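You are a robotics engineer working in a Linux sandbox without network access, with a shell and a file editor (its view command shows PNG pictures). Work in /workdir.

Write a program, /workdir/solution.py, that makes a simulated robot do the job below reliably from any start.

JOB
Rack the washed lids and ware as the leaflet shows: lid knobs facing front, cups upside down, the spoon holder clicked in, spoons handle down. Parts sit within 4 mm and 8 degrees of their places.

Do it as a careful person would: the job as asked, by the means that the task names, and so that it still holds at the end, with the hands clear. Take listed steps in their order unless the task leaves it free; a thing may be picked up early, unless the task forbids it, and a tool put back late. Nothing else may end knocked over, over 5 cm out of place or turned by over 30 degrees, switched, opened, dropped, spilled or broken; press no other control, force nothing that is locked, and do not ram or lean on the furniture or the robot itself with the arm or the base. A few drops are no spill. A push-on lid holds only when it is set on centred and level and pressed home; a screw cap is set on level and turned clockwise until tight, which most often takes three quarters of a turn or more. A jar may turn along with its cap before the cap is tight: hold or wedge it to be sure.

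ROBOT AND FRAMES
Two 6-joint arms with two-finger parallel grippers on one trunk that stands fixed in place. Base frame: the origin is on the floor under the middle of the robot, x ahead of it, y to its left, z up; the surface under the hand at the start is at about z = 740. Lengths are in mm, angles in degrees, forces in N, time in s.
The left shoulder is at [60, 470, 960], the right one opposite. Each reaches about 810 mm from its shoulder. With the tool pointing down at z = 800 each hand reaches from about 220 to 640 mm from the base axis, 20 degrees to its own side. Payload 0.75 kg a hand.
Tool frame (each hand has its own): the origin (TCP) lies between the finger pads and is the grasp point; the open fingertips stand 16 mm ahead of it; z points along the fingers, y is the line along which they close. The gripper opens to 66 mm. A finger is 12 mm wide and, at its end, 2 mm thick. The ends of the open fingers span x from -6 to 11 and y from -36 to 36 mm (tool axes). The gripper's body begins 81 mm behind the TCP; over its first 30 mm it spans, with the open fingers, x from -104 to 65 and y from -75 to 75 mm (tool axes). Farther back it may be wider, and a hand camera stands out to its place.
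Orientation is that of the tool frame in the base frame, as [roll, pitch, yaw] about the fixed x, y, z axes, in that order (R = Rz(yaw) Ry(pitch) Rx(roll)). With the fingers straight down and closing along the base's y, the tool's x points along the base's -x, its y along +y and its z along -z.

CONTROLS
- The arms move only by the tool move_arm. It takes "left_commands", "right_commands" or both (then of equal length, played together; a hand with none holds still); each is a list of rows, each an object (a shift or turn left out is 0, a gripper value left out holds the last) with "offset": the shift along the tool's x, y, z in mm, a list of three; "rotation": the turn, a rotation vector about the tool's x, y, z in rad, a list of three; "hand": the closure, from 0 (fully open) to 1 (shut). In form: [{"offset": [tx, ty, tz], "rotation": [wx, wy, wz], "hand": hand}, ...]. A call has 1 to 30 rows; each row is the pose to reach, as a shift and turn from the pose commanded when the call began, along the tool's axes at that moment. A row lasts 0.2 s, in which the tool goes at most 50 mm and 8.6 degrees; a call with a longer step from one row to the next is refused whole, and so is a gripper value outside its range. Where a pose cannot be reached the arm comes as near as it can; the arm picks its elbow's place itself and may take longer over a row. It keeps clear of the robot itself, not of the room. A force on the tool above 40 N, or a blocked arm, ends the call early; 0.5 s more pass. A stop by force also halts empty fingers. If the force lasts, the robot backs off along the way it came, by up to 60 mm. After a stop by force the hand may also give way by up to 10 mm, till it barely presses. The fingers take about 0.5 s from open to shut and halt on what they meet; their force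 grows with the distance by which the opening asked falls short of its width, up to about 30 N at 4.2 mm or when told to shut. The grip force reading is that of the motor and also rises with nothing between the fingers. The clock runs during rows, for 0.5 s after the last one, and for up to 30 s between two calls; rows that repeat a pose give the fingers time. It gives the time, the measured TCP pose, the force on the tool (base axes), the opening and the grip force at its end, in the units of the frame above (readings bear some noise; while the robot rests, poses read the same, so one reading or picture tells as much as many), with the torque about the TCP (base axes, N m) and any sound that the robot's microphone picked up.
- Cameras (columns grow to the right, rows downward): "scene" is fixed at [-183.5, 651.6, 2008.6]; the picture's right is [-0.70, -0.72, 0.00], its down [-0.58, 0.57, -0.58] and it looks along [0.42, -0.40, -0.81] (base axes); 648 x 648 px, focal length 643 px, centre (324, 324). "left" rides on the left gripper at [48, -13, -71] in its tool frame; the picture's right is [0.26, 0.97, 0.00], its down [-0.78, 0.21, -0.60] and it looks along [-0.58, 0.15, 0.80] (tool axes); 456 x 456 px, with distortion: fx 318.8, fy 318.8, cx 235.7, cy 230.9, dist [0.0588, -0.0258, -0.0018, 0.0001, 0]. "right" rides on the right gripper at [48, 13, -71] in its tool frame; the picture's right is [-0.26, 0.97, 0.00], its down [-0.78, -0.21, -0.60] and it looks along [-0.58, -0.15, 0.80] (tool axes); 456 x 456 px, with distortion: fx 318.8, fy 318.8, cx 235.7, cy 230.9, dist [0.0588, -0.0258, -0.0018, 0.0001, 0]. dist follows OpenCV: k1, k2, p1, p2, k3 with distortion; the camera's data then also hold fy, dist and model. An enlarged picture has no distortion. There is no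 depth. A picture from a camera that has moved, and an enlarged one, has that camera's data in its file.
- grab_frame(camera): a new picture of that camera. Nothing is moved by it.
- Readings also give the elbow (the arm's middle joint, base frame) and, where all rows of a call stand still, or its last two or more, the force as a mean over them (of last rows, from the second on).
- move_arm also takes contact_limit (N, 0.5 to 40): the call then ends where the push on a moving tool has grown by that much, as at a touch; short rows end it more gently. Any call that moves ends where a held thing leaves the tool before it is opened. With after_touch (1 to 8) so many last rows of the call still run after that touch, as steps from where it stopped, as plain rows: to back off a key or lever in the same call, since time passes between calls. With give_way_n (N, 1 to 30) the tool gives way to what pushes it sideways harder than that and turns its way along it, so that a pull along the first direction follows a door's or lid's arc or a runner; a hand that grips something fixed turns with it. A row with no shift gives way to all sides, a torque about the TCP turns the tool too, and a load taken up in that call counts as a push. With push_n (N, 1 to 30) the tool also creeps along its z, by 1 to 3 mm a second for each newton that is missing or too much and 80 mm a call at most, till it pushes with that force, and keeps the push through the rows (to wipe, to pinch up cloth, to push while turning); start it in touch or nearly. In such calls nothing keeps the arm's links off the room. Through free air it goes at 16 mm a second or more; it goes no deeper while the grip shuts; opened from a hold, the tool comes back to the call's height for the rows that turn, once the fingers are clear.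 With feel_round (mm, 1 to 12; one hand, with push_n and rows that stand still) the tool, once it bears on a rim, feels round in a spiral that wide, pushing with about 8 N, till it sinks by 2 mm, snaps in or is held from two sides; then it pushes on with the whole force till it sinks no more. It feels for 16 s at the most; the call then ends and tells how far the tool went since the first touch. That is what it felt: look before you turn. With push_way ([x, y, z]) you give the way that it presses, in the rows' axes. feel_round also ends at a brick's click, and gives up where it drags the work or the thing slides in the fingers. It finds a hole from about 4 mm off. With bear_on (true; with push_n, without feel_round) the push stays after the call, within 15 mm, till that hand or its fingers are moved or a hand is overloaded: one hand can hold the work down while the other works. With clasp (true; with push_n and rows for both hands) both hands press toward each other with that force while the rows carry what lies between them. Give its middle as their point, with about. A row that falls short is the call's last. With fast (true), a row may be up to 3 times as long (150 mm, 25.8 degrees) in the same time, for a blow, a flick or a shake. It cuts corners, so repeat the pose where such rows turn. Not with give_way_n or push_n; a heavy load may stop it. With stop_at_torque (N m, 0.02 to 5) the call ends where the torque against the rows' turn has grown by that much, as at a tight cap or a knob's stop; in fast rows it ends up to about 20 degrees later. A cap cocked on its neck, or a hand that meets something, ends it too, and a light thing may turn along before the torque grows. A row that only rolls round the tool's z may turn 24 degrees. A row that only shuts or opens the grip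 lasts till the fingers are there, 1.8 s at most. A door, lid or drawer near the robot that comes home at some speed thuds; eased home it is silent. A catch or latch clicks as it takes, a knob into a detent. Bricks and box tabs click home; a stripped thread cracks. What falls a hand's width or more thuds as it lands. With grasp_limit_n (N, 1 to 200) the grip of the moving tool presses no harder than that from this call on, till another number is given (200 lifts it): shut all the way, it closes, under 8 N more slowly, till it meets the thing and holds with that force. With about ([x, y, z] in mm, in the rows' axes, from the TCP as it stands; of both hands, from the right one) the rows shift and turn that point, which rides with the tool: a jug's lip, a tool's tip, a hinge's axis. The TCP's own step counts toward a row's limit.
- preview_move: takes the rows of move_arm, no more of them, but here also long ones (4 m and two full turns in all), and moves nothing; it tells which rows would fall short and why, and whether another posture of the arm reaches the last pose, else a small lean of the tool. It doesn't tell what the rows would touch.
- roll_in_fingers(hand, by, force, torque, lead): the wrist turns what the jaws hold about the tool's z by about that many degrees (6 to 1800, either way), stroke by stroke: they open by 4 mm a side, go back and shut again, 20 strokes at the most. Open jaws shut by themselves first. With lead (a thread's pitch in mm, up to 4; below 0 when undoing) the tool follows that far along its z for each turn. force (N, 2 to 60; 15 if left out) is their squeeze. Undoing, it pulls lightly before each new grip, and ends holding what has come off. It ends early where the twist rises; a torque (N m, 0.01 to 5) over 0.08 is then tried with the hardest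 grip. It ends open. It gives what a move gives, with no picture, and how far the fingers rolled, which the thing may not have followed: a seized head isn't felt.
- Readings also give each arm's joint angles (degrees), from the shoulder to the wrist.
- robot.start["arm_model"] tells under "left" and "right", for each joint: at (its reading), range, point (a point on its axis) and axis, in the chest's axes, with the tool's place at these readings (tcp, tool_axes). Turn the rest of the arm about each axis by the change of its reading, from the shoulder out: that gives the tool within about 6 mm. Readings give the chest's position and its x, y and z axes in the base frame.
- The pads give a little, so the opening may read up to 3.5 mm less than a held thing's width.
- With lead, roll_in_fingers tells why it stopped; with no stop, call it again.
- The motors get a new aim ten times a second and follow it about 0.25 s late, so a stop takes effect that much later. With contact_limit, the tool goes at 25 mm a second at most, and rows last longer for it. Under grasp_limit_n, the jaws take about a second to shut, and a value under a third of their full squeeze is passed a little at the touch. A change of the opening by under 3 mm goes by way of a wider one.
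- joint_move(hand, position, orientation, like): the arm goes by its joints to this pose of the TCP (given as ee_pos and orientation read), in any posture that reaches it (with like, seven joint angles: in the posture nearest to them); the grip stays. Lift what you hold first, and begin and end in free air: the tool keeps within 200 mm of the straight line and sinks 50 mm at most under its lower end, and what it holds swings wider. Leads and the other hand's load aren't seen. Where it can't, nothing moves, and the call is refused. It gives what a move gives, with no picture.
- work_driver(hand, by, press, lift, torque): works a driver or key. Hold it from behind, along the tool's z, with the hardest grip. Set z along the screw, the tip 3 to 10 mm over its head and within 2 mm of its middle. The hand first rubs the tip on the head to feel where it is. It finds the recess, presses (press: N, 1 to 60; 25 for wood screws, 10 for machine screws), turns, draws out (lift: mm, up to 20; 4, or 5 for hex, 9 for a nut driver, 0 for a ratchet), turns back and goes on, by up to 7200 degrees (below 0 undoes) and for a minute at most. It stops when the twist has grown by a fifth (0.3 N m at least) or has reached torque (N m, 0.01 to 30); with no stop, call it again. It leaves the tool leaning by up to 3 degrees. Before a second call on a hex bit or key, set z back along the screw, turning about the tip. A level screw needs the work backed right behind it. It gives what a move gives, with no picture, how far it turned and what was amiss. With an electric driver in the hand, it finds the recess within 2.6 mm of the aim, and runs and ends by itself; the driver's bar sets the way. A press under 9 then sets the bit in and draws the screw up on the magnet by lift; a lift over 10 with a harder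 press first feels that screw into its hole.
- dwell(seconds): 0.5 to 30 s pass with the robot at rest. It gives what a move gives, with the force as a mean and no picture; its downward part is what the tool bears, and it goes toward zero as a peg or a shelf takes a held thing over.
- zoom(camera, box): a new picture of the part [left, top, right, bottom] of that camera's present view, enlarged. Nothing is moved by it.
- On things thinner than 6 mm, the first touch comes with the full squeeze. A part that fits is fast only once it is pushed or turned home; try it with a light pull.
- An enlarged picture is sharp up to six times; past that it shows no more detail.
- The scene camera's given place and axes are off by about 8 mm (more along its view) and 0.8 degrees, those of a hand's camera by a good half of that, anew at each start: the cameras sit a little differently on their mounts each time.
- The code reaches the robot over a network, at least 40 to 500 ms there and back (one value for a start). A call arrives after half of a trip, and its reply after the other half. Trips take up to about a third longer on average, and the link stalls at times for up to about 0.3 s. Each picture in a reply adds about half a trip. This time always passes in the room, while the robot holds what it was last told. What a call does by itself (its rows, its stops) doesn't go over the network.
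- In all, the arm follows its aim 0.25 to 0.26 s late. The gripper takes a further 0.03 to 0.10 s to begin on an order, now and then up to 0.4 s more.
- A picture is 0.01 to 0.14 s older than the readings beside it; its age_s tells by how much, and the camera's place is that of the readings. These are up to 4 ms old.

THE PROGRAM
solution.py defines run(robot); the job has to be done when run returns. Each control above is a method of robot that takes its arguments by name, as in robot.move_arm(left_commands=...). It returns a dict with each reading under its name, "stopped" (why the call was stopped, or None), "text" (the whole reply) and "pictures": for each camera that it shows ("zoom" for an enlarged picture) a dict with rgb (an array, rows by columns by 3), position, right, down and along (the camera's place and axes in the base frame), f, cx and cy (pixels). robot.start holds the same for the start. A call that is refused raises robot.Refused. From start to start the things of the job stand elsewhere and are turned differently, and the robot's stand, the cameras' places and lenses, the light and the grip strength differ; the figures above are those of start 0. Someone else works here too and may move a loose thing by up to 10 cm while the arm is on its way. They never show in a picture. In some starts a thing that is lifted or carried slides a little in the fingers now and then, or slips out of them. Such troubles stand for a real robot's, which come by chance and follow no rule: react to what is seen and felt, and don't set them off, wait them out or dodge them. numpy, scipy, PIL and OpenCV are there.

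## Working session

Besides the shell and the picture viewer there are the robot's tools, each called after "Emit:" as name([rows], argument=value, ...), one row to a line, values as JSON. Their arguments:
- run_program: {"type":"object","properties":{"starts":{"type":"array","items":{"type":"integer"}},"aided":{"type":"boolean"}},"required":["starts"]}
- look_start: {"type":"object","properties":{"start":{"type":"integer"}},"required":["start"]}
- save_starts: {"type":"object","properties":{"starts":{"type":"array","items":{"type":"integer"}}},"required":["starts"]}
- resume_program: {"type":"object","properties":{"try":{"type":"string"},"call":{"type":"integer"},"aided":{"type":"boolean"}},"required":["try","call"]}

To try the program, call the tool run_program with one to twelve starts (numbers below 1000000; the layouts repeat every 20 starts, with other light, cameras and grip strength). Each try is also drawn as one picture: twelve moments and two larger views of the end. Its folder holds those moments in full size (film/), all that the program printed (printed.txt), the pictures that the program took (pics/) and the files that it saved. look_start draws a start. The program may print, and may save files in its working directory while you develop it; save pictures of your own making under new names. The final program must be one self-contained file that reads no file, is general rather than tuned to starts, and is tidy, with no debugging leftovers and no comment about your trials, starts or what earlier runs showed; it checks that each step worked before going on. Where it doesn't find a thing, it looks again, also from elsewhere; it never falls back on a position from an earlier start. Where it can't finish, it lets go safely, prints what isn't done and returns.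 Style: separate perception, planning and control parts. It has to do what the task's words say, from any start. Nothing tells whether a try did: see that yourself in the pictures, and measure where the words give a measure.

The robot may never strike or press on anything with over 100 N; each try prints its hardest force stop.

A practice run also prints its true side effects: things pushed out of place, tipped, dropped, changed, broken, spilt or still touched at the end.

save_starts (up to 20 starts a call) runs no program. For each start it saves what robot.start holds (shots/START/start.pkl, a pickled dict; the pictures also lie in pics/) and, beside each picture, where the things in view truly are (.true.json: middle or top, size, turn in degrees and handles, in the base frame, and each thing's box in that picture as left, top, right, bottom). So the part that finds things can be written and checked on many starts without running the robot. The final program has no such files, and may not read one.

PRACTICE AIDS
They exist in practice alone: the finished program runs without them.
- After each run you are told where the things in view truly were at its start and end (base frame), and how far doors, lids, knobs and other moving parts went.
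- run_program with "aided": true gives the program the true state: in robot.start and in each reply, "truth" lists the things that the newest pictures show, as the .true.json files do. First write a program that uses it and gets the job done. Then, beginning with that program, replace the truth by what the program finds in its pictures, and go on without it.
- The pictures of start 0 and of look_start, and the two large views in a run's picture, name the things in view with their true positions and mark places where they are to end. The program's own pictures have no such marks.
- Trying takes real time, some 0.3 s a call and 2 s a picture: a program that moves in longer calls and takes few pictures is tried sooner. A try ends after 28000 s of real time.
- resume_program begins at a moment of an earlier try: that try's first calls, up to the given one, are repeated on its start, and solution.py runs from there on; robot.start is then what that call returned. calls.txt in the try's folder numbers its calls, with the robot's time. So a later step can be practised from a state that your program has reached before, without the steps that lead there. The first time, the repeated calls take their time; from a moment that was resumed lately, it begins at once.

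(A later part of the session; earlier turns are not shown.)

```bash
cd /workdir/dev; cat src/30_things.py src/55_grips.py
```

```text
# ======================================================================================================================
# Measures of the things. A thing's frame has z up and its origin in the middle of its foot; a spoon's lies in its middle,
# with x towards its bowl and z out of its hollow.
# ======================================================================================================================

class Shape:
    """What a thing looks like and what room it takes.

    lines:  samples of its edges: point, tangent, the normals of the two faces, whether it shows as a crease, and shade
            (1 where the thing is lighter than what lies beside it, -1 where darker, 0 where that is not known).
    flanks: its cones, whose outline depends on the eye: start, end, both radii, number of samples and shade.
    solids and balls: its bulk at rest and when carried; core: what of it hides its own edges.
    """

    def __init__(self, parts, solids, balls=None, core=None):
        self.lines = np.vstack([lines for lines, _ in parts])
        self.flanks = [flank for _, flanks in parts for flank in flanks]
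        self.solids, self.balls, self.core = solids, balls, core or Solids()

    def edges(self, eye):
        """The edges that an eye in the shape's frame sees: points, tangents, outward directions, shades, and which are outline."""
        lines = self.lines
        first, second = (((eye - lines[:, :3]) * lines[:, k:k + 3]).sum(1) > 0 for k in (6, 9))
        outward = lines[:, 9:12] + lines[:, 6:9] * (1 - lines[:, 12:13] * (first == second)[:, None])
        rows = [np.c_[lines[:, :6], outward, lines[:, 13], first != second][(first != second) | (first & (lines[:, 12] > 0))]]
        for start, end, low, high, count, shade in self.flanks:
            axis, length = unit(end - start), norm(end - start)
            level = (eye - start) @ axis
            toward = eye - start - level * axis
            cosine = (low + (high - low) * level / length) / max(norm(toward), 1e-6)
            for sign in (-1, 1) if abs(cosine) < 0.95 else ():
                out = cosine * unit(toward) + sign * math.sqrt(1 - cosine ** 2) * np.cross(axis, unit(toward))
                foot, head = start + low * out, end + high * out
                points = foot + ((np.arange(count) + 0.5) / count)[:, None] * (head - foot)
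                rows.append(np.c_[points, np.tile(np.r_[unit(head - foot), np.cross(unit(head - foot), np.cross(out, axis)), shade, 1], (count, 1))])
        rows = np.vstack(rows)
        rows = rows[~self.core.hide(eye, rows[:, :3] + 0.5 * rows[:, 6:9] + 2 * unit(eye - rows[:, :3]))]
        return rows[:, :3], rows[:, 3:6], rows[:, 6:9], rows[:, 9], rows[:, 10]


def edge_samples(points, tangents, first, second, crease, shade):
    return np.column_stack([np.broadcast_to(v, np.shape(points)) for v in (points, tangents, first, second)]
                           + [np.full(len(points), float(v)) for v in (crease, shade)])


def lathe(profile, creases=(), shade=0, centre=(0, 0, 0), density=1.0):
    """The edges of a turned body. Its profile of (radius, height) runs upward on the outside."""
    profile, centre = np.array(profile, float), np.array(centre, float)
    steps = np.diff(profile, axis=0)
    normals = unit(steps[:, ::-1] * [1, -1])
    lines = [np.zeros((0, 14))]
    for i in range(1, len(profile) - 1):
        if i in creases or steps[i] @ normals[i - 1] < 0:
            out = circle(int(density * np.clip(1.5 * profile[i, 0], 24, 96)))
            first, second = (out * n[0] + EZ * n[1] for n in normals[i - 1:i + 1])
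            lines.append(edge_samples(centre + out * profile[i, 0] + EZ * profile[i, 1], np.cross(EZ, out), first, second,
                                      i in creases, shade))
    flanks = [(centre + EZ * a[1], centre + EZ * b[1], a[0], b[0], round(density * norm(b - a) / 5), shade)
              for a, b in zip(profile, profile[1:]) if b[1] - a[1] > 1.5 and density * norm(b - a) > 4]
    return np.vstack(lines), flanks


def flat_outline(corners, spacing, shade=0, both_sides=False):
    """The edges of an upward face, whose corners run anticlockwise."""
    corners, lines = np.array(corners, float), []
    for a, b in zip(corners, np.roll(corners, -1, 0)):
        count = max(1, round(norm(b - a) / spacing))
        points, out = a + ((np.arange(count) + 0.5) / count)[:, None] * (b - a), np.cross(unit(b - a), EZ)
        lines.append(edge_samples(points, unit(b - a), EZ, -EZ if both_sides else out, True, shade))
    return np.vstack(lines), []


def box_top(corner, opposite, spacing, shade=0):
    (x0, y0, _), (x1, y1, z) = np.minimum(corner, opposite), np.maximum(corner, opposite)
    return flat_outline([[x0, y0, z], [x1, y0, z], [x1, y1, z], [x0, y1, z]], spacing, shade)


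# The rack's x points to the back and its y to the left; its origin lies on the counter under its middle.
RACK_FLOOR, RAIL_TOP, RAIL_SPREAD, SLOT_Y, BAR_THICKNESS = 14.0, 26.5, 35.0, 87.0, 6.0
SLOTS = [(111.8, 30.0, 77.0, 30.8, 92.7), (49.8, 21.0, 75.0, 30.6, 90.6),  # x, distance of the two bars,
         (-15.2, 21.0, 63.0, 29.3, 77.4), (-80.3, 21.0, 51.0, 27.5, 63.7)]  # half length, top of bars, top of posts
TALL_PEGS = [(51.7, -53.2), (51.7, -139.3), (-28.3, -139.3)]
SHORT_PEGS = [(-103.3, -53.3), (-103.3, -139.8)]
SEAT = np.array([115.8, -99.2, 0.0])
SEAT_TOP = 22.7


def make_rack():
    boxes, rods = [], []
    for x, spacing, half, bar, post in SLOTS:
        for u in (x - spacing / 2, x + spacing / 2):
            boxes.append(([u - BAR_THICKNESS / 2, SLOT_Y - half, 6], [u + BAR_THICKNESS / 2, SLOT_Y + half, bar]))
            rods += [([u, SLOT_Y + v, bar - 8], [u, SLOT_Y + v, post], 3.05, 10) for v in (-half, half)]
    boxes += [([-110, SLOT_Y + v - 2, 6], [131, SLOT_Y + v + 2, RAIL_TOP]) for v in (-RAIL_SPREAD, RAIL_SPREAD)]
    for end in (-1, 1):
        boxes.append((SEAT + [-17.8, end * 71.25, 6], SEAT + [17.8, end * 74.85, SEAT_TOP]))
        boxes += [(SEAT + [u * 14.2, end * 49.8, 6], SEAT + [u * 17.8, end * 71.25, SEAT_TOP]) for u in (-1, 1)]
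    for pegs, foot, shoulder, level, top, count in ((TALL_PEGS, 16.0, 10.8, 59.2, 67.0, 8), (SHORT_PEGS, 17.7, 13.8, 28.0, 35.4, 3)):
        for (x, y), way in itertools.product(pegs, (EX, EY, -EX, -EY)):
            rods.append(([x, y, 15] + foot * way, [x, y, level] + shoulder * way, 2.5, count))
            rods.append(([x, y, top] + way, [x, y, top] + 7 * way, 2.5, 2))
    parts = [box_top(a, b, 6, 1) for a, b in boxes]
    parts.append((np.zeros((0, 14)), [(np.array(a, float), np.array(b, float), r, r, count, 1) for a, b, r, count in rods]))
    wires = Solids.join([Solids.box(a, b) for a, b in boxes] + [Solids.rod(a, b, r) for a, b, r, _ in rods])
    walls = Solids.join([Solids.box([s * 141, -190, 0], [s * 150, 190, 36]) for s in (-1, 1)]
                        + [Solids.box([-150, s * 181, 0], [150, s * 190, 36]) for s in (-1, 1)])
    return Shape(parts, wires + walls, core=wires + walls.grown(-1))


def make_lid(radius, height):
    rim = [(radius - 12, 2.8), (radius - 0.6, 2.9), (radius, 5), (radius - 0.6, 6.9), (radius - 12, 7)]
    lip = [(radius - 20, 0), (radius - 14, 0.1), (radius - 14, 2.8)]
    dome = [(radius - 20, 7)] + [(r, 9 + (height - 39) * (1 - (r * r - 280) / ((radius - 21.5) ** 2 - 280)))
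                                 for r in np.linspace(radius - 21.5, 16.7, 4)]
    knob = [(r, height - d) for r, d in ((16.7, 29.7), (16.7, 25.7), (11, 21), (11, 14.4), (20.3, 8.8), (20.5, 6), (20.2, 3.6), (14, 0.9), (0, 0))]
    head = Solids.disc(20.5, height - 10.5, height - 1) + Solids.disc(11, 20, height - 10) + Solids.disc(16.7, 10, height - 24)
    steel = Solids.disc(radius, 2.8, 7) + Solids.disc(radius - 14, 0, 7) + Solids.disc(radius - 22, 5, 11) + Solids.disc(0.5 * radius, 8, height - 33)
    balls = np.vstack([ball_ring(radius - 2.2, 5, 2.2, 72), ball_ring(radius - 17.5, 3.5, 3.5, 36), ball_ring(0.45 * radius, 9, 8, 12),
                       ball_ring(14, height - 6, 6.5, 10), [[0, 0, height - 24, 14]]])
    return Shape([lathe(rim), lathe(lip), lathe(dome), lathe(knob, shade=-1, density=2)], head + steel, balls, (head + steel).grown(-1.2))


def make_cup(mouth, shoulder, top, height):
    """A tumbler or a bowl, upside down."""
    levels = np.linspace(0, height, round(height / 12) + 1)
    radii = np.interp(levels, [0, height - 2.6], [mouth, shoulder])
    solids = Solids.join(Solids.disc((r0 + r1) / 2, z0, z1) for r0, r1, z0, z1 in zip(radii, radii[1:], levels, levels[1:]))
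    balls = np.vstack([ball_ring(r - 4, np.clip(z, 4, height - 4), 4, 18) for r, z in zip(radii, levels)])
    profile = [(0, 0), (mouth, 0), (shoulder, height - 2.6), (top, height), (0, height)]
    return Shape([lathe(profile, creases=(2, 3), density=1.5)], solids, balls)


def make_plate():
    profile = [(0, 0), (79.5, 0), (83, 2.7), (88, 15.9), (85, 16), (80.2, 3), (0, 3)]
    wall = Solids.join(Solids.box([82, -10, 0], [88, 10, 16]).moved(rot_z(a)) for a in range(0, 360, 12))
    balls = np.vstack([ball_ring(80, 3, 3, 64), ball_ring(85, 13, 3, 64), ball_ring(60, 4, 4, 24), ball_ring(30, 4, 4, 12)])
    lines, _ = lathe(profile, creases=(3, 4), density=1.5)
    return Shape([(lines, [])], Solids.disc(83, 0, 3) + wall, balls, Solids.disc(81, 0.5, 3) + Solids.disc(83, 3, 6))


TUBES = (-54.0, -18.0, 18.0, 54.0)
HOLDER_HEIGHT, HOLDER_BASE, TUBE_FLOOR = 66.0, 8.0, 6.8


def make_holder():
    tube = [(12.6, HOLDER_BASE + 2), (12.6, 65), (11, HOLDER_HEIGHT), (7.75, 62.4), (7.75, 60)]
    parts = [lathe(tube, creases=(1, 3), centre=(x, 0, 0)) for x in TUBES]
    for lines, _ in parts:
        lines[:, 6:12] = np.tile(unit(lines[:, 6:9] + lines[:, 9:12] + 3 * EZ), 2)
    foot = [[-70.3, -13.4], [70.3, -13.4], [70.3, 13.4], [-70.3, 13.4]]
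    lower, _ = flat_outline(np.c_[foot, np.full(4, 0.5)], 5)
    lower[:, 6:9], lower[:, 12] = -EZ, 0
    parts += [flat_outline(np.c_[foot, np.full(4, HOLDER_BASE - 0.4)], 5), (lower, [])]
    tubes = Solids.join(Solids.rod([x, 0, 0], [x, 0, HOLDER_HEIGHT], 12.6) for x in TUBES)
    rest = Solids.box([-70.5, -13.5, 0], [70.5, 13.5, HOLDER_BASE]) + Solids.box([-54, -2, 0], [54, 2, 62])
    balls = np.vstack([np.c_[grid(TUBES, [0], [20, 37, 54]), np.full(12, 12.6)],
                       np.c_[grid(np.linspace(-66.5, 66.5, 12), [-9.5, 9.5], [4]), np.full(24, 4)]])
    return Shape(parts, tubes + rest, balls, (tubes.moved(shift(z=-4)) + rest).grown(-0.5))


SPOON_HALF = 70.5


def make_spoon():
    handle = [(29, 3.2), (0, 4.3), (-67, 4.3), (-SPOON_HALF, 1.2)]
    angles = np.radians(np.linspace(-158, 158, 32))
    bowl = np.c_[50 + 20.5 * np.cos(angles), 13.3 * np.sin(angles)]
    corners = np.c_[np.vstack([handle, np.array(handle[::-1]) * [1, -1], bowl]), np.repeat([0, 0.6], [8, 32])]
    solids = Solids.box([-SPOON_HALF, -4.3, -1], [30, 4.3, 1]) + Solids.rod([45, 0, -4], [45, 0, 2], 13.3) \
        + Solids.rod([58, 0, -4], [58, 0, 2], 12.3)
    balls = np.vstack([np.c_[grid(np.linspace(-68.5, 28, 17), [-2.3, 2.3], [0]), np.full(34, 2)],
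                       np.c_[(bowl[::2] - [50, 0]) * 0.82 + [50, 0], np.zeros(16), np.full(16, 3)]])
    return Shape([flat_outline(corners, 3.5, both_sides=True)], solids, balls)


RACK = make_rack()
LID_SIZES = {"large lid": (86.0, 54.2), "medium lid": (74.0, 51.8), "small lid": (62.0, 49.4)}
CUP_SIZES = {"tumbler": (31.0, 23.25, 20.0, 85.0), "bowl": (29.0, 24.9, 22.0, 34.0)}
SHAPES = {"plate": make_plate(), "holder": make_holder(), "spoon": make_spoon(),
          **{kind: make_lid(*size) for kind, size in LID_SIZES.items()},
          **{kind: make_cup(*size) for kind, size in CUP_SIZES.items()}}
COUNTER, TRAY = 740.0, 4.0
REST_HEIGHTS = {"spoon": 15.0, "tumbler": 2.0, "bowl": 2.0}  # a spoon lies on rails, a cup on a tray or beside it

# The parts that show best from above: their heights over the thing's foot, and the headings that look different.
MARK_LEVELS = {"plate": (15,), "holder": (64,), "spoon": (0,), "tumbler": (84,), "bowl": (33,),
               **{kind: (5, height - 6) for kind, (_, height) in LID_SIZES.items()}}
HEADINGS = {"holder": range(0, 180, 4), "spoon": range(0, 360, 4)}
USUAL_SUPPORT = 0.72  # the share of a thing's edges that a picture has to show
LEAST_SUPPORT = {"tumbler": 0.55, "bowl": 0.58, "spoon": 0.76, "holder": 0.77}  # bare steel mirrors what lies beside it
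WARE = {"plate": 1, "large lid": 1, "medium lid": 1, "small lid": 1, "holder": 1, "spoon": 4, "tumbler": 3, "bowl": 2}


class Place:
    """Where a thing is to go, as a pose in the rack's frame, and from how high it is let down there.

    play:    the greatest misfit with which it is seated; neat: the greatest that is not worth a touch-up.
    aims:    the poses at which it may be let go, the best first, and costs: what speaks against each.
    entry:   a height just over the narrowest part of its way down, and seated: one that it only gets below once it is in.
    press:   how far the hand aims below where the thing comes to bear.
    """

    def __init__(self, kind, name, pose, play, rise, entry, seated=3.5, press=0.0, aims=None, costs=0.0, neat=None):
        self.kind, self.name, self.pose, self.play, self.neat = kind, name, pose, play, neat or play
        self.rise, self.entry, self.seated, self.press = rise, entry, seated, press
        self.aims, self.costs = pose[None] if aims is None else aims, costs

    def misfit(self, pose):
        """The three offsets, the lean and the twist of a thing at a pose in the rack's frame; a spoon's at its handle's end."""
        axis, point = (0, -SPOON_HALF * EX) if self.kind == "spoon" else (2, 0 * EZ)
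        twist = to_twist(inverse(self.pose) @ pose)[3] if self.kind == "spoon" else 0.0
        return np.r_[apply(pose, point) - apply(self.pose, point), angle_between(pose[:3, axis], self.pose[:3, axis]), twist]

    def holds(self, pose, neatly=False):
        return bool((abs(self.misfit(pose)) < (self.neat if neatly else self.play)).all())


def slot_place(number, kind, radius, thickness, rise, nearer):
    """What stands on edge falls against one side of its slot. It is set down nearer to that side, so that it falls less."""
    height = RAIL_TOP + math.sqrt(radius ** 2 - (RAIL_SPREAD - 2) ** 2)
    pose = shift(SLOTS[number][0] + thickness / 2, SLOT_Y - 0.5, height) @ rot_y(-90)
    return Place(kind, f"slot {number + 1}", pose, (12, 4, 5, 19, 180), rise, 14.0, aims=shift(nearer) @ pose[None])


def tube_place(number, foot):
    """A spoon is set down leaning the way it will rest. It leans aside or is turned only to give the hand room."""
    upright = rot_y(-90) @ shift(SPOON_HALF)
    aside, turned = grid([0, 3], [0, -6, 6, -20, 20, -40, 40, -65, 65, 90]).T
    aims = foot @ rot_z(turned) @ shift(1.2) @ rot_y(4.0) @ rot_x(aside) @ upright
    costs = aside / 10 + abs(turned) / 40 + 3 * (abs(turned) > 8)
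    return Place("spoon", f"tube {number + 1}", foot @ upright, (8.5, 8.5, 4.5, 15, 180), 70, 7.0, 3.5, 2.5, aims, costs, (3.5, 3.5, 4.5, 7.2, 8))


def leaflet_places():
    """The places in the leaflet's order."""
    places = [slot_place(0, "plate", 87.5, 16.0, 55, 2.0)]
    places += [slot_place(i + 1, kind, radius, 7.0, 55 - 5 * i, -2.0) for i, (kind, (radius, _)) in enumerate(LID_SIZES.items())]
    seat = shift(*SEAT) @ shift(z=RACK_FLOOR)
    places.append(Place("holder", "seat", seat @ rot_z(90), (2.5, 2.5, 7.6, 5.5, 180), 25, 11.5, 8.0, 3.5))
    places += [tube_place(i, seat @ shift(0, y, TUBE_FLOOR)) for i, y in enumerate(TUBES[::-1])]
    for kind, name, pegs, rise in (("tumbler", "tall peg", TALL_PEGS, 68), ("bowl", "short peg", SHORT_PEGS, 38)):
        places += [Place(kind, f"{name} {i + 1}", shift(x, y, RACK_FLOOR), (9, 9, 4, 8, 180), rise, 6.0, 3.5, 1.0, neat=(2, 2, 3.5, 5, 180))
                   for i, (x, y) in enumerate(pegs)]
    return places


class Grips:
    """The ways to hold one kind of thing, and the turns that leave it looking the same.

    Each way has a tool pose in the thing's frame, a cost, the width that it spans and the opening that it needs.
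    """

    def __init__(self, choices, spins):
        self.tools, self.costs, self.widths, self.openings = (np.array(column) for column in zip(*choices))
        self.spins = np.array(spins)


def pinches(point, depth, tilts, width, opening, cost=0.0, stance=np.eye(4)):
    """Tool poses from above that close along y on a point, depth behind the fingertips, tilted about y."""
    return [(shift(*point) @ stance @ rot_y(tilt) @ DOWN @ rot_z(flip) @ shift(-PAD_MIDDLE, 0, depth - FINGERTIP),
             cost + (tilt / 55) ** 2, width, opening) for tilt in tilts for flip in (0, 180)]


def make_grips():
    round_spins = rot_z(np.arange(0, 360, 8))
    grips = {kind: Grips(pinches([0, 0, height - 6], 9, (0, 12, 24, 36, 48), 41, 62), round_spins)
             for kind, (_, height) in LID_SIZES.items()}
    grips["tumbler"] = Grips(pinches([0, 0, 72], 8, (0, 15, 30, 40, 48, 56, 64, 72, 85), 49, 66), round_spins)
    grips["bowl"] = Grips(pinches([0, 0, 23], 9, (0, 15, 30, 42, 55), 53, 66), round_spins)
    wall = [pinch for tilt in range(-40, 41, 10)
            for pinch in pinches([0, 82.3, 5 + 5 * abs(math.sin(tilt * DEG))], 0, [tilt], 3.5, 16, 0, rot_x(-20.5))]
    grips["plate"] = Grips(wall, round_spins)
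    tubes = pinches([18, 0, 52], 9, range(-30, 46, 15), 25, 44)
    for azimuth in (-25, 0, 25):
        tubes += pinches([54, 0, 52], 9, (0, 15, 30, 42, 54), 25, 44, 0.6 + abs(azimuth) / 40, rot_z(azimuth))
    grips["holder"] = Grips(tubes, rot_z([0, 180]))
    handle = [pinch for x in (4, 10, 16) for pinch in pinches([x, 0, 0], 6, range(0, 51, 10), 8, 24)]
    across = pinches([51, 0, -1], 5.5, (20, 30, 38, 45, 60, 75), 26.5, 37, 1.0)
    flat = [pinch for sign in (-1, 1) for pinch in pinches([52, 0, -1], 5, (30, 45, 60, 75, 90), 6.5, 22, 0.5, rot_x(90 * sign))]
    grips["spoon"] = Grips(handle + across + flat, rot_x([0]))
    return grips


GRIPS = make_grips()
HOLDER_PRESSES = Grips([press for azimuth in range(0, 360, 30) for press in pinches([18, 0, 62], 0, (15, 28, 40, 50), 0, 0, 0, rot_z(azimuth))],
                       rot_z([0, 180]))  # shut fingers in the mouth of a middle tube
BACK_OFF, LIFT = 50.0, 40.0


class Hold:
    """How a thing sits in a hand: its pose in the tool frame, the fingers' width on it and the opening that frees it."""

    def __init__(self, thing, pose, width, opening):
        self.thing, self.pose, self.width, self.opening = thing, pose, width, opening

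    def grips(self):
        return Grips([(inverse(self.pose), 0.0, self.width, self.opening)], GRIPS[self.thing.kind].spins)


class Station:
    """Poses at which a thing may be taken or let go. The open hand comes and goes along its fingers, the load straight up and down."""

    def __init__(self, poses, obstacles, rise=LIFT, costs=0.0, place=None):
        self.poses, self.obstacles, self.rise, self.place = np.reshape(poses, (-1, 4, 4)), obstacles, rise, place
        self.costs = np.broadcast_to(costs, len(self.poses))
        self.taker = None  # for a station in the air: the one at which the other hand takes over

    def options(self, body, grips):
        """The tool poses for each grip, and their costs as far as the arm's reach goes."""
        tools = (self.poses[:, None] @ grips.spins).reshape(-1, 4, 4) @ grips.tools[:, None]
        ends = (tools, tools @ shift(z=-BACK_OFF), shift(z=self.rise) @ tools)
        strains = np.nan_to_num(np.max([strain(body.solve(end)) for end in ends], 0), nan=np.inf, posinf=np.inf)
        return tools, strains + np.repeat(self.costs, len(grips.spins))

    def crowding(self, body, tool, width, opening):
        """A cost for how near the arm comes to other things; infinite if it would touch one."""
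        gap = body.holding(opening).least_gap(body.line(tool, tool @ shift(z=-BACK_OFF), 25), self.obstacles, 0.5)
        if gap > 0.5:
            gap = min(gap, body.holding(width).least_gap(body.line(tool, shift(z=self.rise) @ tool, 25)[1:], self.obstacles, 0.5))
        return (max(10 - gap, 0) / 6) ** 2 if gap > 0.5 else np.inf


class Transfer:
    """A grip's cost, its tool pose at each of some stations, its width and its opening."""

    def __init__(self, cost=np.inf, tools=None, width=None, opening=None):
        self.cost, self.tools, self.width, self.opening = cost, tools, width, opening


def plan_transfer(body, grips, stations, worst=np.inf):
    """The best grip that serves all stations; one of infinite cost if none costs less than worst."""
    tools, costs = zip(*(station.options(body, grips) for station in stations))
    checked = set()
    while True:
        totals = grips.costs + sum(cost.min(1) for cost in costs)
        grip = totals.argmin()
        if totals[grip] >= worst:
            return Transfer()
        picks = [(k, grip, cost[grip].argmin()) for k, cost in enumerate(costs)]
        pending = [pick for pick in picks if pick not in checked]
        if not pending:
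            return Transfer(totals[grip], [tools[k][grip, i] for k, _, i in picks], grips.widths[grip], grips.openings[grip])
        k, _, i = pending[-1]
        costs[k][grip, i] += stations[k].crowding(body, tools[k][grip, i], grips.widths[grip], grips.openings[grip])
        checked.add(pending[-1])


def changeovers(room, thing, giver):
    """Stations at which an arm can leave a thing to be taken anew: free spots, and for the plate also the other hand."""
    obstacles = room.near_work([thing])
    stations = [Station(spot, obstacles) for spot in room.free_spots(thing) if thing.held or norm(spot - thing.pose) > 20]
    for x, y in grid([330, 400], [-80, 0, 80]) if thing.kind == "plate" else ():
        given, taken = (Station(shift(x, y, 250), obstacles + Solids.box([-500, y, 200], [900, y + 900 * sign, 900]), 0.0)
                        for sign in (MIRROR[giver], -MIRROR[giver]))
        given.taker = taken
        stations.append(given)
    return stations


def plan_leg(bodies, holds, room, thing, target):
    """The arm for the next leg of a thing's way to a station, and where that leg ends: there, or at a changeover."""
    def first_cost(side, end, worst):
        if thing.held:
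            return plan_transfer(bodies[side], holds[side].grips(), [end], worst).cost
        return plan_transfer(bodies[side], GRIPS[thing.kind], [start, end], worst).cost

    start, least, leg = Station(thing.pose, room.near_work([thing])), np.inf, (None, None)
    sides = [side for side in SIDES if not thing.held or holds[side] and holds[side].thing is thing]
    for side in sides:
        cost = first_cost(side, target, least)
        if cost < least:
            least, leg = cost, (side, target)
    extra = {"tumbler": 1.5, "plate": 2.5}.get(thing.kind, 10.0)
    for side in sides if least > extra else ():
        for end in changeovers(room, thing, side):
            cost = extra + first_cost(side, end, least - extra)
            if cost < least:
                cost += min(plan_transfer(bodies[taker], GRIPS[thing.kind], [end.taker or end, target], least - cost).cost
                            for taker in ([other(side)] if end.taker else SIDES))
            if cost < least:
                least, leg = cost, (side, end)
    return leg
```

```bash
cd /workdir/dev; cat sim.py dbg.py mk.py build.sh
```

```text
"""Dry run of the job logic: ideal kinematic robot, perception replaced by the truth (no physics)."""
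from dv import *
import lib, traceback
start=int(sys.argv[1]); S=pickle.load(open('/workdir/shots/%d/start.pkl'%start,'rb'))
T={}
for n in ('scene','left','right'):
    for t in json.load(open('/workdir/shots/%d/pics/000_%s.true.json'%(start,n)))['things']: T[(t['name'],tuple(t['centre']))]=t
r=[t for t in T.values() if t['name']=='draining rack'][0]; R=shift(r['centre'][0],r['centre'][1])@rot_z(r['yaw']+90)
things=[(KIND[t['name']],shift(t['centre'][0],t['centre'][1],t['foot_top_z'][0]-740 if KIND[t['name']]!='spoon' else t['centre'][2]-740)@rot_z(t['yaw'])) for t in T.values() if t['name'] in KIND]
class Rob:
    start=S
    class Refused(Exception): pass
rows=[0]; pics=[0]
def play(self,aims): rows[0]+=len(aims)+2.5; self.aim=aims[-1]; self.mind_load()
def follow(self,path):
    if np.isnan(path).any(): raise Setback('cannot reach')
    rows[0]+=len(path)+2.5; self.readings=path[-1]; self.mind_load()
Arm.follow=follow; Arm.take_command=lambda self:None; Arm.pause=lambda self:None
def set_opening(self,o): self.width=o if o else W[0]
W=[0]; Arm.set_opening=set_opening
ap=Job.approach
def approach(self,*a):
    tool,grip=ap(self,*a); W[0]=grip.width-1; return tool,grip
Job.approach=approach
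def take(self,name,points=None,border=0,without=None):
    pics[0]+=1; c=self.camera(name,without); return c
Cameras.take=take
def prepare(self):
    self.calibration.first_rack=self.room.rack=R; self.cameras.scene_trusted=True
    for s in SIDES: self.stand_by(s)
    self.room.things=[Thing(k,p) for k,p in things]; self.room.surveyed=True
Job.prepare=prepare; Job.sight=lambda *a:True; lib.is_gone=lambda *a:False; Job.check_grip=lambda *a:True; Job.survey=lambda *a:None
def inspect(self,side,thing):
    self.watch(side,thing)
    if thing.kind=='holder': thing.pose=self.room.rack@thing.place.pose
    if 'lid' in thing.kind and self.seated(thing): thing.pose=shift(*apply(thing.pose,[0,0,0]))@thing.pose@shift(*-apply(thing.pose,[0,0,0])*0)@np.eye(4) if 0 else thing.pose
Job.inspect=inspect; Job.review=lambda s:None; Job.seek=lambda s,t:setattr(t,'lost',False) or True
ld=Arm.let_down
pp=lib.plan_path; M=[]
def plan_path(body,s,g,o,m):
    t=time.time(); r=pp(body,s,g,o,m)
    if r is None: M.append('%.0f(%.0fs)'%(m,time.time()-t))
    return r
lib.plan_path=plan_path
fl=Job.fill
def fill(self,place):
    t=time.time(); M.clear(); legs.clear(); fl(self,place); out.append('%s:%s%s'%(place.kind[:2],''.join(legs),' '+','.join(M) if M else ''))
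legs=[]; out=[]; ca=Job.carry
def carry(self,side,st): legs.append(side[0].upper()+('' if st.place else '^' if st.taker else '.')); return ca(self,side,st)
Job.carry=carry; Job.fill=fill
t=time.time(); run(Rob); print(start,len(things),' '.join(out),'| rows %d pics %d cpu %.0f'%(rows[0],pics[0],time.time()-t))

import pickle, time, traceback, base64, zlib, builtins, sys
_LOGF=open('trace.txt','w')
def trace(*a): builtins.print(*a,file=_LOGF,flush=True)
def print(*a): builtins.print(STEP[0],*a); trace('PRINT call',CALLS[0],*a)
np.set_printoptions(precision=1,suppress=True,linewidth=220)
LOG=[]; VIEWS=[]; QUIET=[True]; CALLS=[0]; CHECK={}; MOVES=[]; TRUTH=[]; SERVO=[]; STEP=['prep']; JOB=[]; LASTPIC=[None]; NOW=[0]; PLACES=leaflet_places(); GOES=[]
def vid(view): return view.id
def wrap(cls,name):
    def deco(f):
        old=getattr(cls,name); setattr(cls,name,lambda *a,**k:f(old,*a,**k))
    return deco
@wrap(Cameras,'take')
def _(old,self,name,*a,**k):
    v=old(self,name,*a,**k); v.id=len(VIEWS)
    VIEWS.append(dict(name=name,file=LASTPIC[0],call=CALLS[0],pic=dict(f=v.focal,cx=v.centre[0]+.5,cy=v.centre[1]+.5,dist=v.lens),pose=v.pose,blockers=(v.blockers.poses,v.blockers.halves,v.blockers.rounds))); return v
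_OTH={}
def others_id(o):
    key=(o.poses.tobytes(),o.halves.tobytes())
    return _OTH.setdefault(hash(key),(o.poses,o.halves,o.rounds))
@wrap(Fit,'__init__')
def _(old,self,shape,guess,spread,views,others=Solids(),pivot=None,search=True,**k):
    old(self,shape,guess,spread,views,others,pivot,search,**k)
    kind=[k for k,s in SHAPES.items() if s is shape]; kind=kind[0] if kind else 'rack'; by=sys._getframe(2).f_code.co_name; by2=sys._getframe(3).f_code.co_name
    if search or kind=='rack' or by2=='is_gone' and self.seen>.6 and self.support<.7:
        LOG.append(dict(kind=kind,guess=guess,spread=spread,views=[vid(v) for v in views],others=others_id(others),pivot=pivot,search=search,pose=self.pose,support=self.support,supports=self.supports,seen=self.seen,call=CALLS[0],by=by2,score=self.score))
        trace('  fit#%d'%(len(LOG)-1),'c%d'%CALLS[0],by2,kind,LOG[-1]['views'],'sup %.2f'%self.support,{k:int(100*v) for k,v in self.supports.items()},'seen %.1f'%self.seen,'tw',self.twist)
@wrap(Arm,'settle')
def _(old,self,tool,tol=1.0,points=np.zeros((1,3)),*a,**k):
    n=CALLS[0]; m0=self.miss(tool,points).mean(0); r=old(self,tool,tol,points,*a,**k); trace('  settle',m0,'->',self.miss(tool,points).mean(0),'%d calls'%(CALLS[0]-n)); return r
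@wrap(Arm,'let_down')
def _(old,self,tool,heights,points,*a,**k):
    out=[]; sl=self.follow
    def slide(path):
        sl(path); t=self.body.tool(path[-1]); m=self.miss(t,points).mean(0); out.append('%.0f:(%.1f %.1f %.1f|%.0f)'%(t[2,3]-tool[2,3],*m,self.reply[self.side+'_ft_force'][2]))
    self.follow=slide
    try: r=old(self,tool,heights,points,*a,**k)
    finally: del self.follow; trace('  down c%d'%CALLS[0],' '.join(out))
    return r
@wrap(Arm,'set_opening')
def _(old,self,o,**k):
    old(self,o,**k)
    if o==0: trace('  shut c%d %s: width %.1f force %.1f'%(CALLS[0],self.side,self.width,self.reply[self.side+'_gripper_force']),'az %.0f el %.0f'%(math.degrees(math.atan2(self.tool[1,2],self.tool[0,2])),math.degrees(math.asin(-self.tool[2,2]))),self.joints.round())
@wrap(Arm,'follow')
def _(old,self,path):
    j0=self.joints.copy()
    try: old(self,path)
    finally: SERVO.append(dict(call=CALLS[0],side=self.side,j0=j0,goal=path[-1],j1=self.joints.copy(),path=np.float32(path),n=len(path),width=self.width,held=(self.thing.kind,self.hold.pose) if self.thing else None))
for _n in ('seek','put_away','click_in','let_go','review','survey','calibrate','withdraw'):
    def _mk(n):
        @wrap(Job,n)
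        def _(old,self,*a,**k):
            trace(' >',n,*[x for x in a if isinstance(x,str)],'c%d'%CALLS[0]); return old(self,*a,**k)
    _mk(_n)
@wrap(Job,'carry')
def _(old,self,side,station):
    trace(' > carry',side,'to',station.place.name if station.place else ('air' if station.taker else 'spot'),station.poses[0][:3,3],'c%d'%CALLS[0]); return old(self,side,station)
@wrap(Job,'recover')
def _(old,self,trouble):
    trace(''.join(traceback.format_list([f for f in traceback.extract_tb(trouble.__traceback__) if f.name not in('_','<lambda>')][-3:])) if not isinstance(trouble,Setback) else '  in '+' '.join(f.name for f in traceback.extract_tb(trouble.__traceback__) if f.name not in('_','<lambda>'))); old(self,trouble)
class Proxy:
    def __init__(self,robot): self.robot=robot; self.start=robot.start; self.Refused=robot.Refused
    def __getattr__(self,name):
        def call(**k):
            r=getattr(self.robot,name)(**k); CALLS[0]+=1; t=r['text']; NOW[0]=r.get('time',NOW[0])
            MOVES.append((CALLS[0],name,list(k),{a:b for a,b in r.items() if a not in('pictures','truth','text')}))
            extra=[l for l in t.split('\n') if not l.startswith(('left_','right_','time','chest','left joints','right joints')) and l.strip() and name not in('zoom','grab_frame')]
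            if name in('zoom','grab_frame'):
                LASTPIC[0]='%03d_%s.png'%(CALLS[0],'zoom' if name=='zoom' else k['camera'])
                if 'truth' in r: TRUTH.append((CALLS[0],r['truth']))
            if r.get('stopped') or any(w in t.lower() for w in ('heard','leant','reach')): trace('  !! call',CALLS[0],name,' / '.join(extra)[:200])
            return r
        return call
def snapshot(job):
    A={s:dict({k:v for k,v in a.__dict__.items() if k not in('robot','calibration','hold','reply')},hold=dict(a.hold.__dict__,thing=job.room.things.index(a.thing)) if a.hold else None) for s,a in job.arms.items()}
    return zlib.compress(pickle.dumps(dict(call=CALLS[0],cal=job.calibration.__dict__,arms=A,scene=(job.cameras.scene_pose,job.cameras.scene_trusted),lenses={n:dict(p,rgb=np.zeros(np.shape(p['rgb']),np.uint8)) for n,p in job.cameras.lenses.items()},
        room={k:v for k,v in job.room.__dict__.items() if k!='things'},things=[(t.kind,{k:v for k,v in t.__dict__.items() if k not in('shape','place')},t.place.name if t.place else None) for t in job.room.things])))
def restore(robot,blob):
    d=pickle.loads(zlib.decompress(base64.b64decode(blob))); robot.start=dict(robot.start,pictures=d['lenses']); job=Job(robot); CALLS[0]=d['call']
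    job.calibration.__dict__.update(d['cal']); job.room.__dict__.update(d['room']); job.cameras.scene_pose,job.cameras.scene_trusted=d['scene']
    for kind,dd,pl in d['things']:
        t=Thing(kind,dd['pose']); t.__dict__.update(dd); t.place=next((p for p in PLACES if p.name==pl),None); job.room.things.append(t)
    for s,a in job.arms.items():
        e=d['arms'][s]; h=e.pop('hold',None); a.__dict__.update(e)
        if h: a.hold=Hold(**dict(h,thing=job.room.things[h['thing']]))
    return job
def dump():
    job=JOB[0]; pickle.dump(dict(views=VIEWS,fits=LOG,check=CHECK,moves=MOVES,truth=TRUTH,servo=SERVO,rack=job.room.rack,things=[(t.kind,t.pose,t.place.name if t.place else None) for t in job.room.things],shoulders={s:job.calibration.shoulder(s) for s in SIDES}),open('log.pkl','wb'))
@wrap(Job,'__init__')
def _(old,self,robot): old(self,robot); JOB[:]=[self]
@wrap(Job,'fill')
def _(old,self,place):
    i=[p.name for p in PLACES].index(place.name); STEP[0]='[%d]'%i; CHECK[i if i not in CHECK else i+100]=snapshot(self); dump(); trace('STEP',i,place.kind,'call',CALLS[0],'t %.0f cpu %.0f'%(NOW[0],time.process_time()))
    old(self,place); t=self.room.meant_for(place)
    if t:
        P=inverse(self.room.rack)@t.pose
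        trace('  RESULT',i,place.name,'OK' if self.filled(place) else 'FAIL',place.misfit(P),'yaw %.0f'%math.degrees(math.atan2(-P[1,2],-P[0,2])) if place.kind=='spoon' else '')
_run=run
def run(robot):
    t0=time.time()
    try: _run(Proxy(robot))
    except Exception: print(traceback.format_exc()[-700:])
    print('calls %d t %.0f cpu %.0f real %.0f'%(CALLS[0],NOW[0],time.process_time(),time.time()-t0)); dump()
"""mk.py: dev build; mk.py RUN KEY [extra.py]: build that resumes from a checkpoint"""
import sys,pickle,glob,base64,zlib,subprocess
extra=[a for a in sys.argv if a.endswith('.py')][1:]; A=[a for a in sys.argv if not a.endswith('.py')]
txt=''
if A:
    f=glob.glob('/workdir/runs/%s*/log.pkl'%A[0])[0]; b=pickle.load(open(f,'rb'))['check'][int(A[1])]
    print('try',f.split('/')[-2],'call',pickle.loads(zlib.decompress(b))['call'])
    txt='\ndef _run(robot):\n    job=restore(robot,%r); job.work_through(PLACES[:%s])\n'%(base64.b64encode(b).decode(),A[2] if len(A)>2 else 14)
open('/tmp/run.py','w').write(txt)
subprocess.run(['./build.sh','dbg.py',*extra,'/tmp/run.py'],cwd='/workdir/dev')
#!/bin/bash
# build.sh [extra files]: sources (+ development files) -> solution.py
cd /workdir/dev; cat src/*.py > lib.py; cat lib.py "$@" > ../solution.py; python3 -c "import ast;ast.parse(open('/workdir/solution.py').read())"
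```

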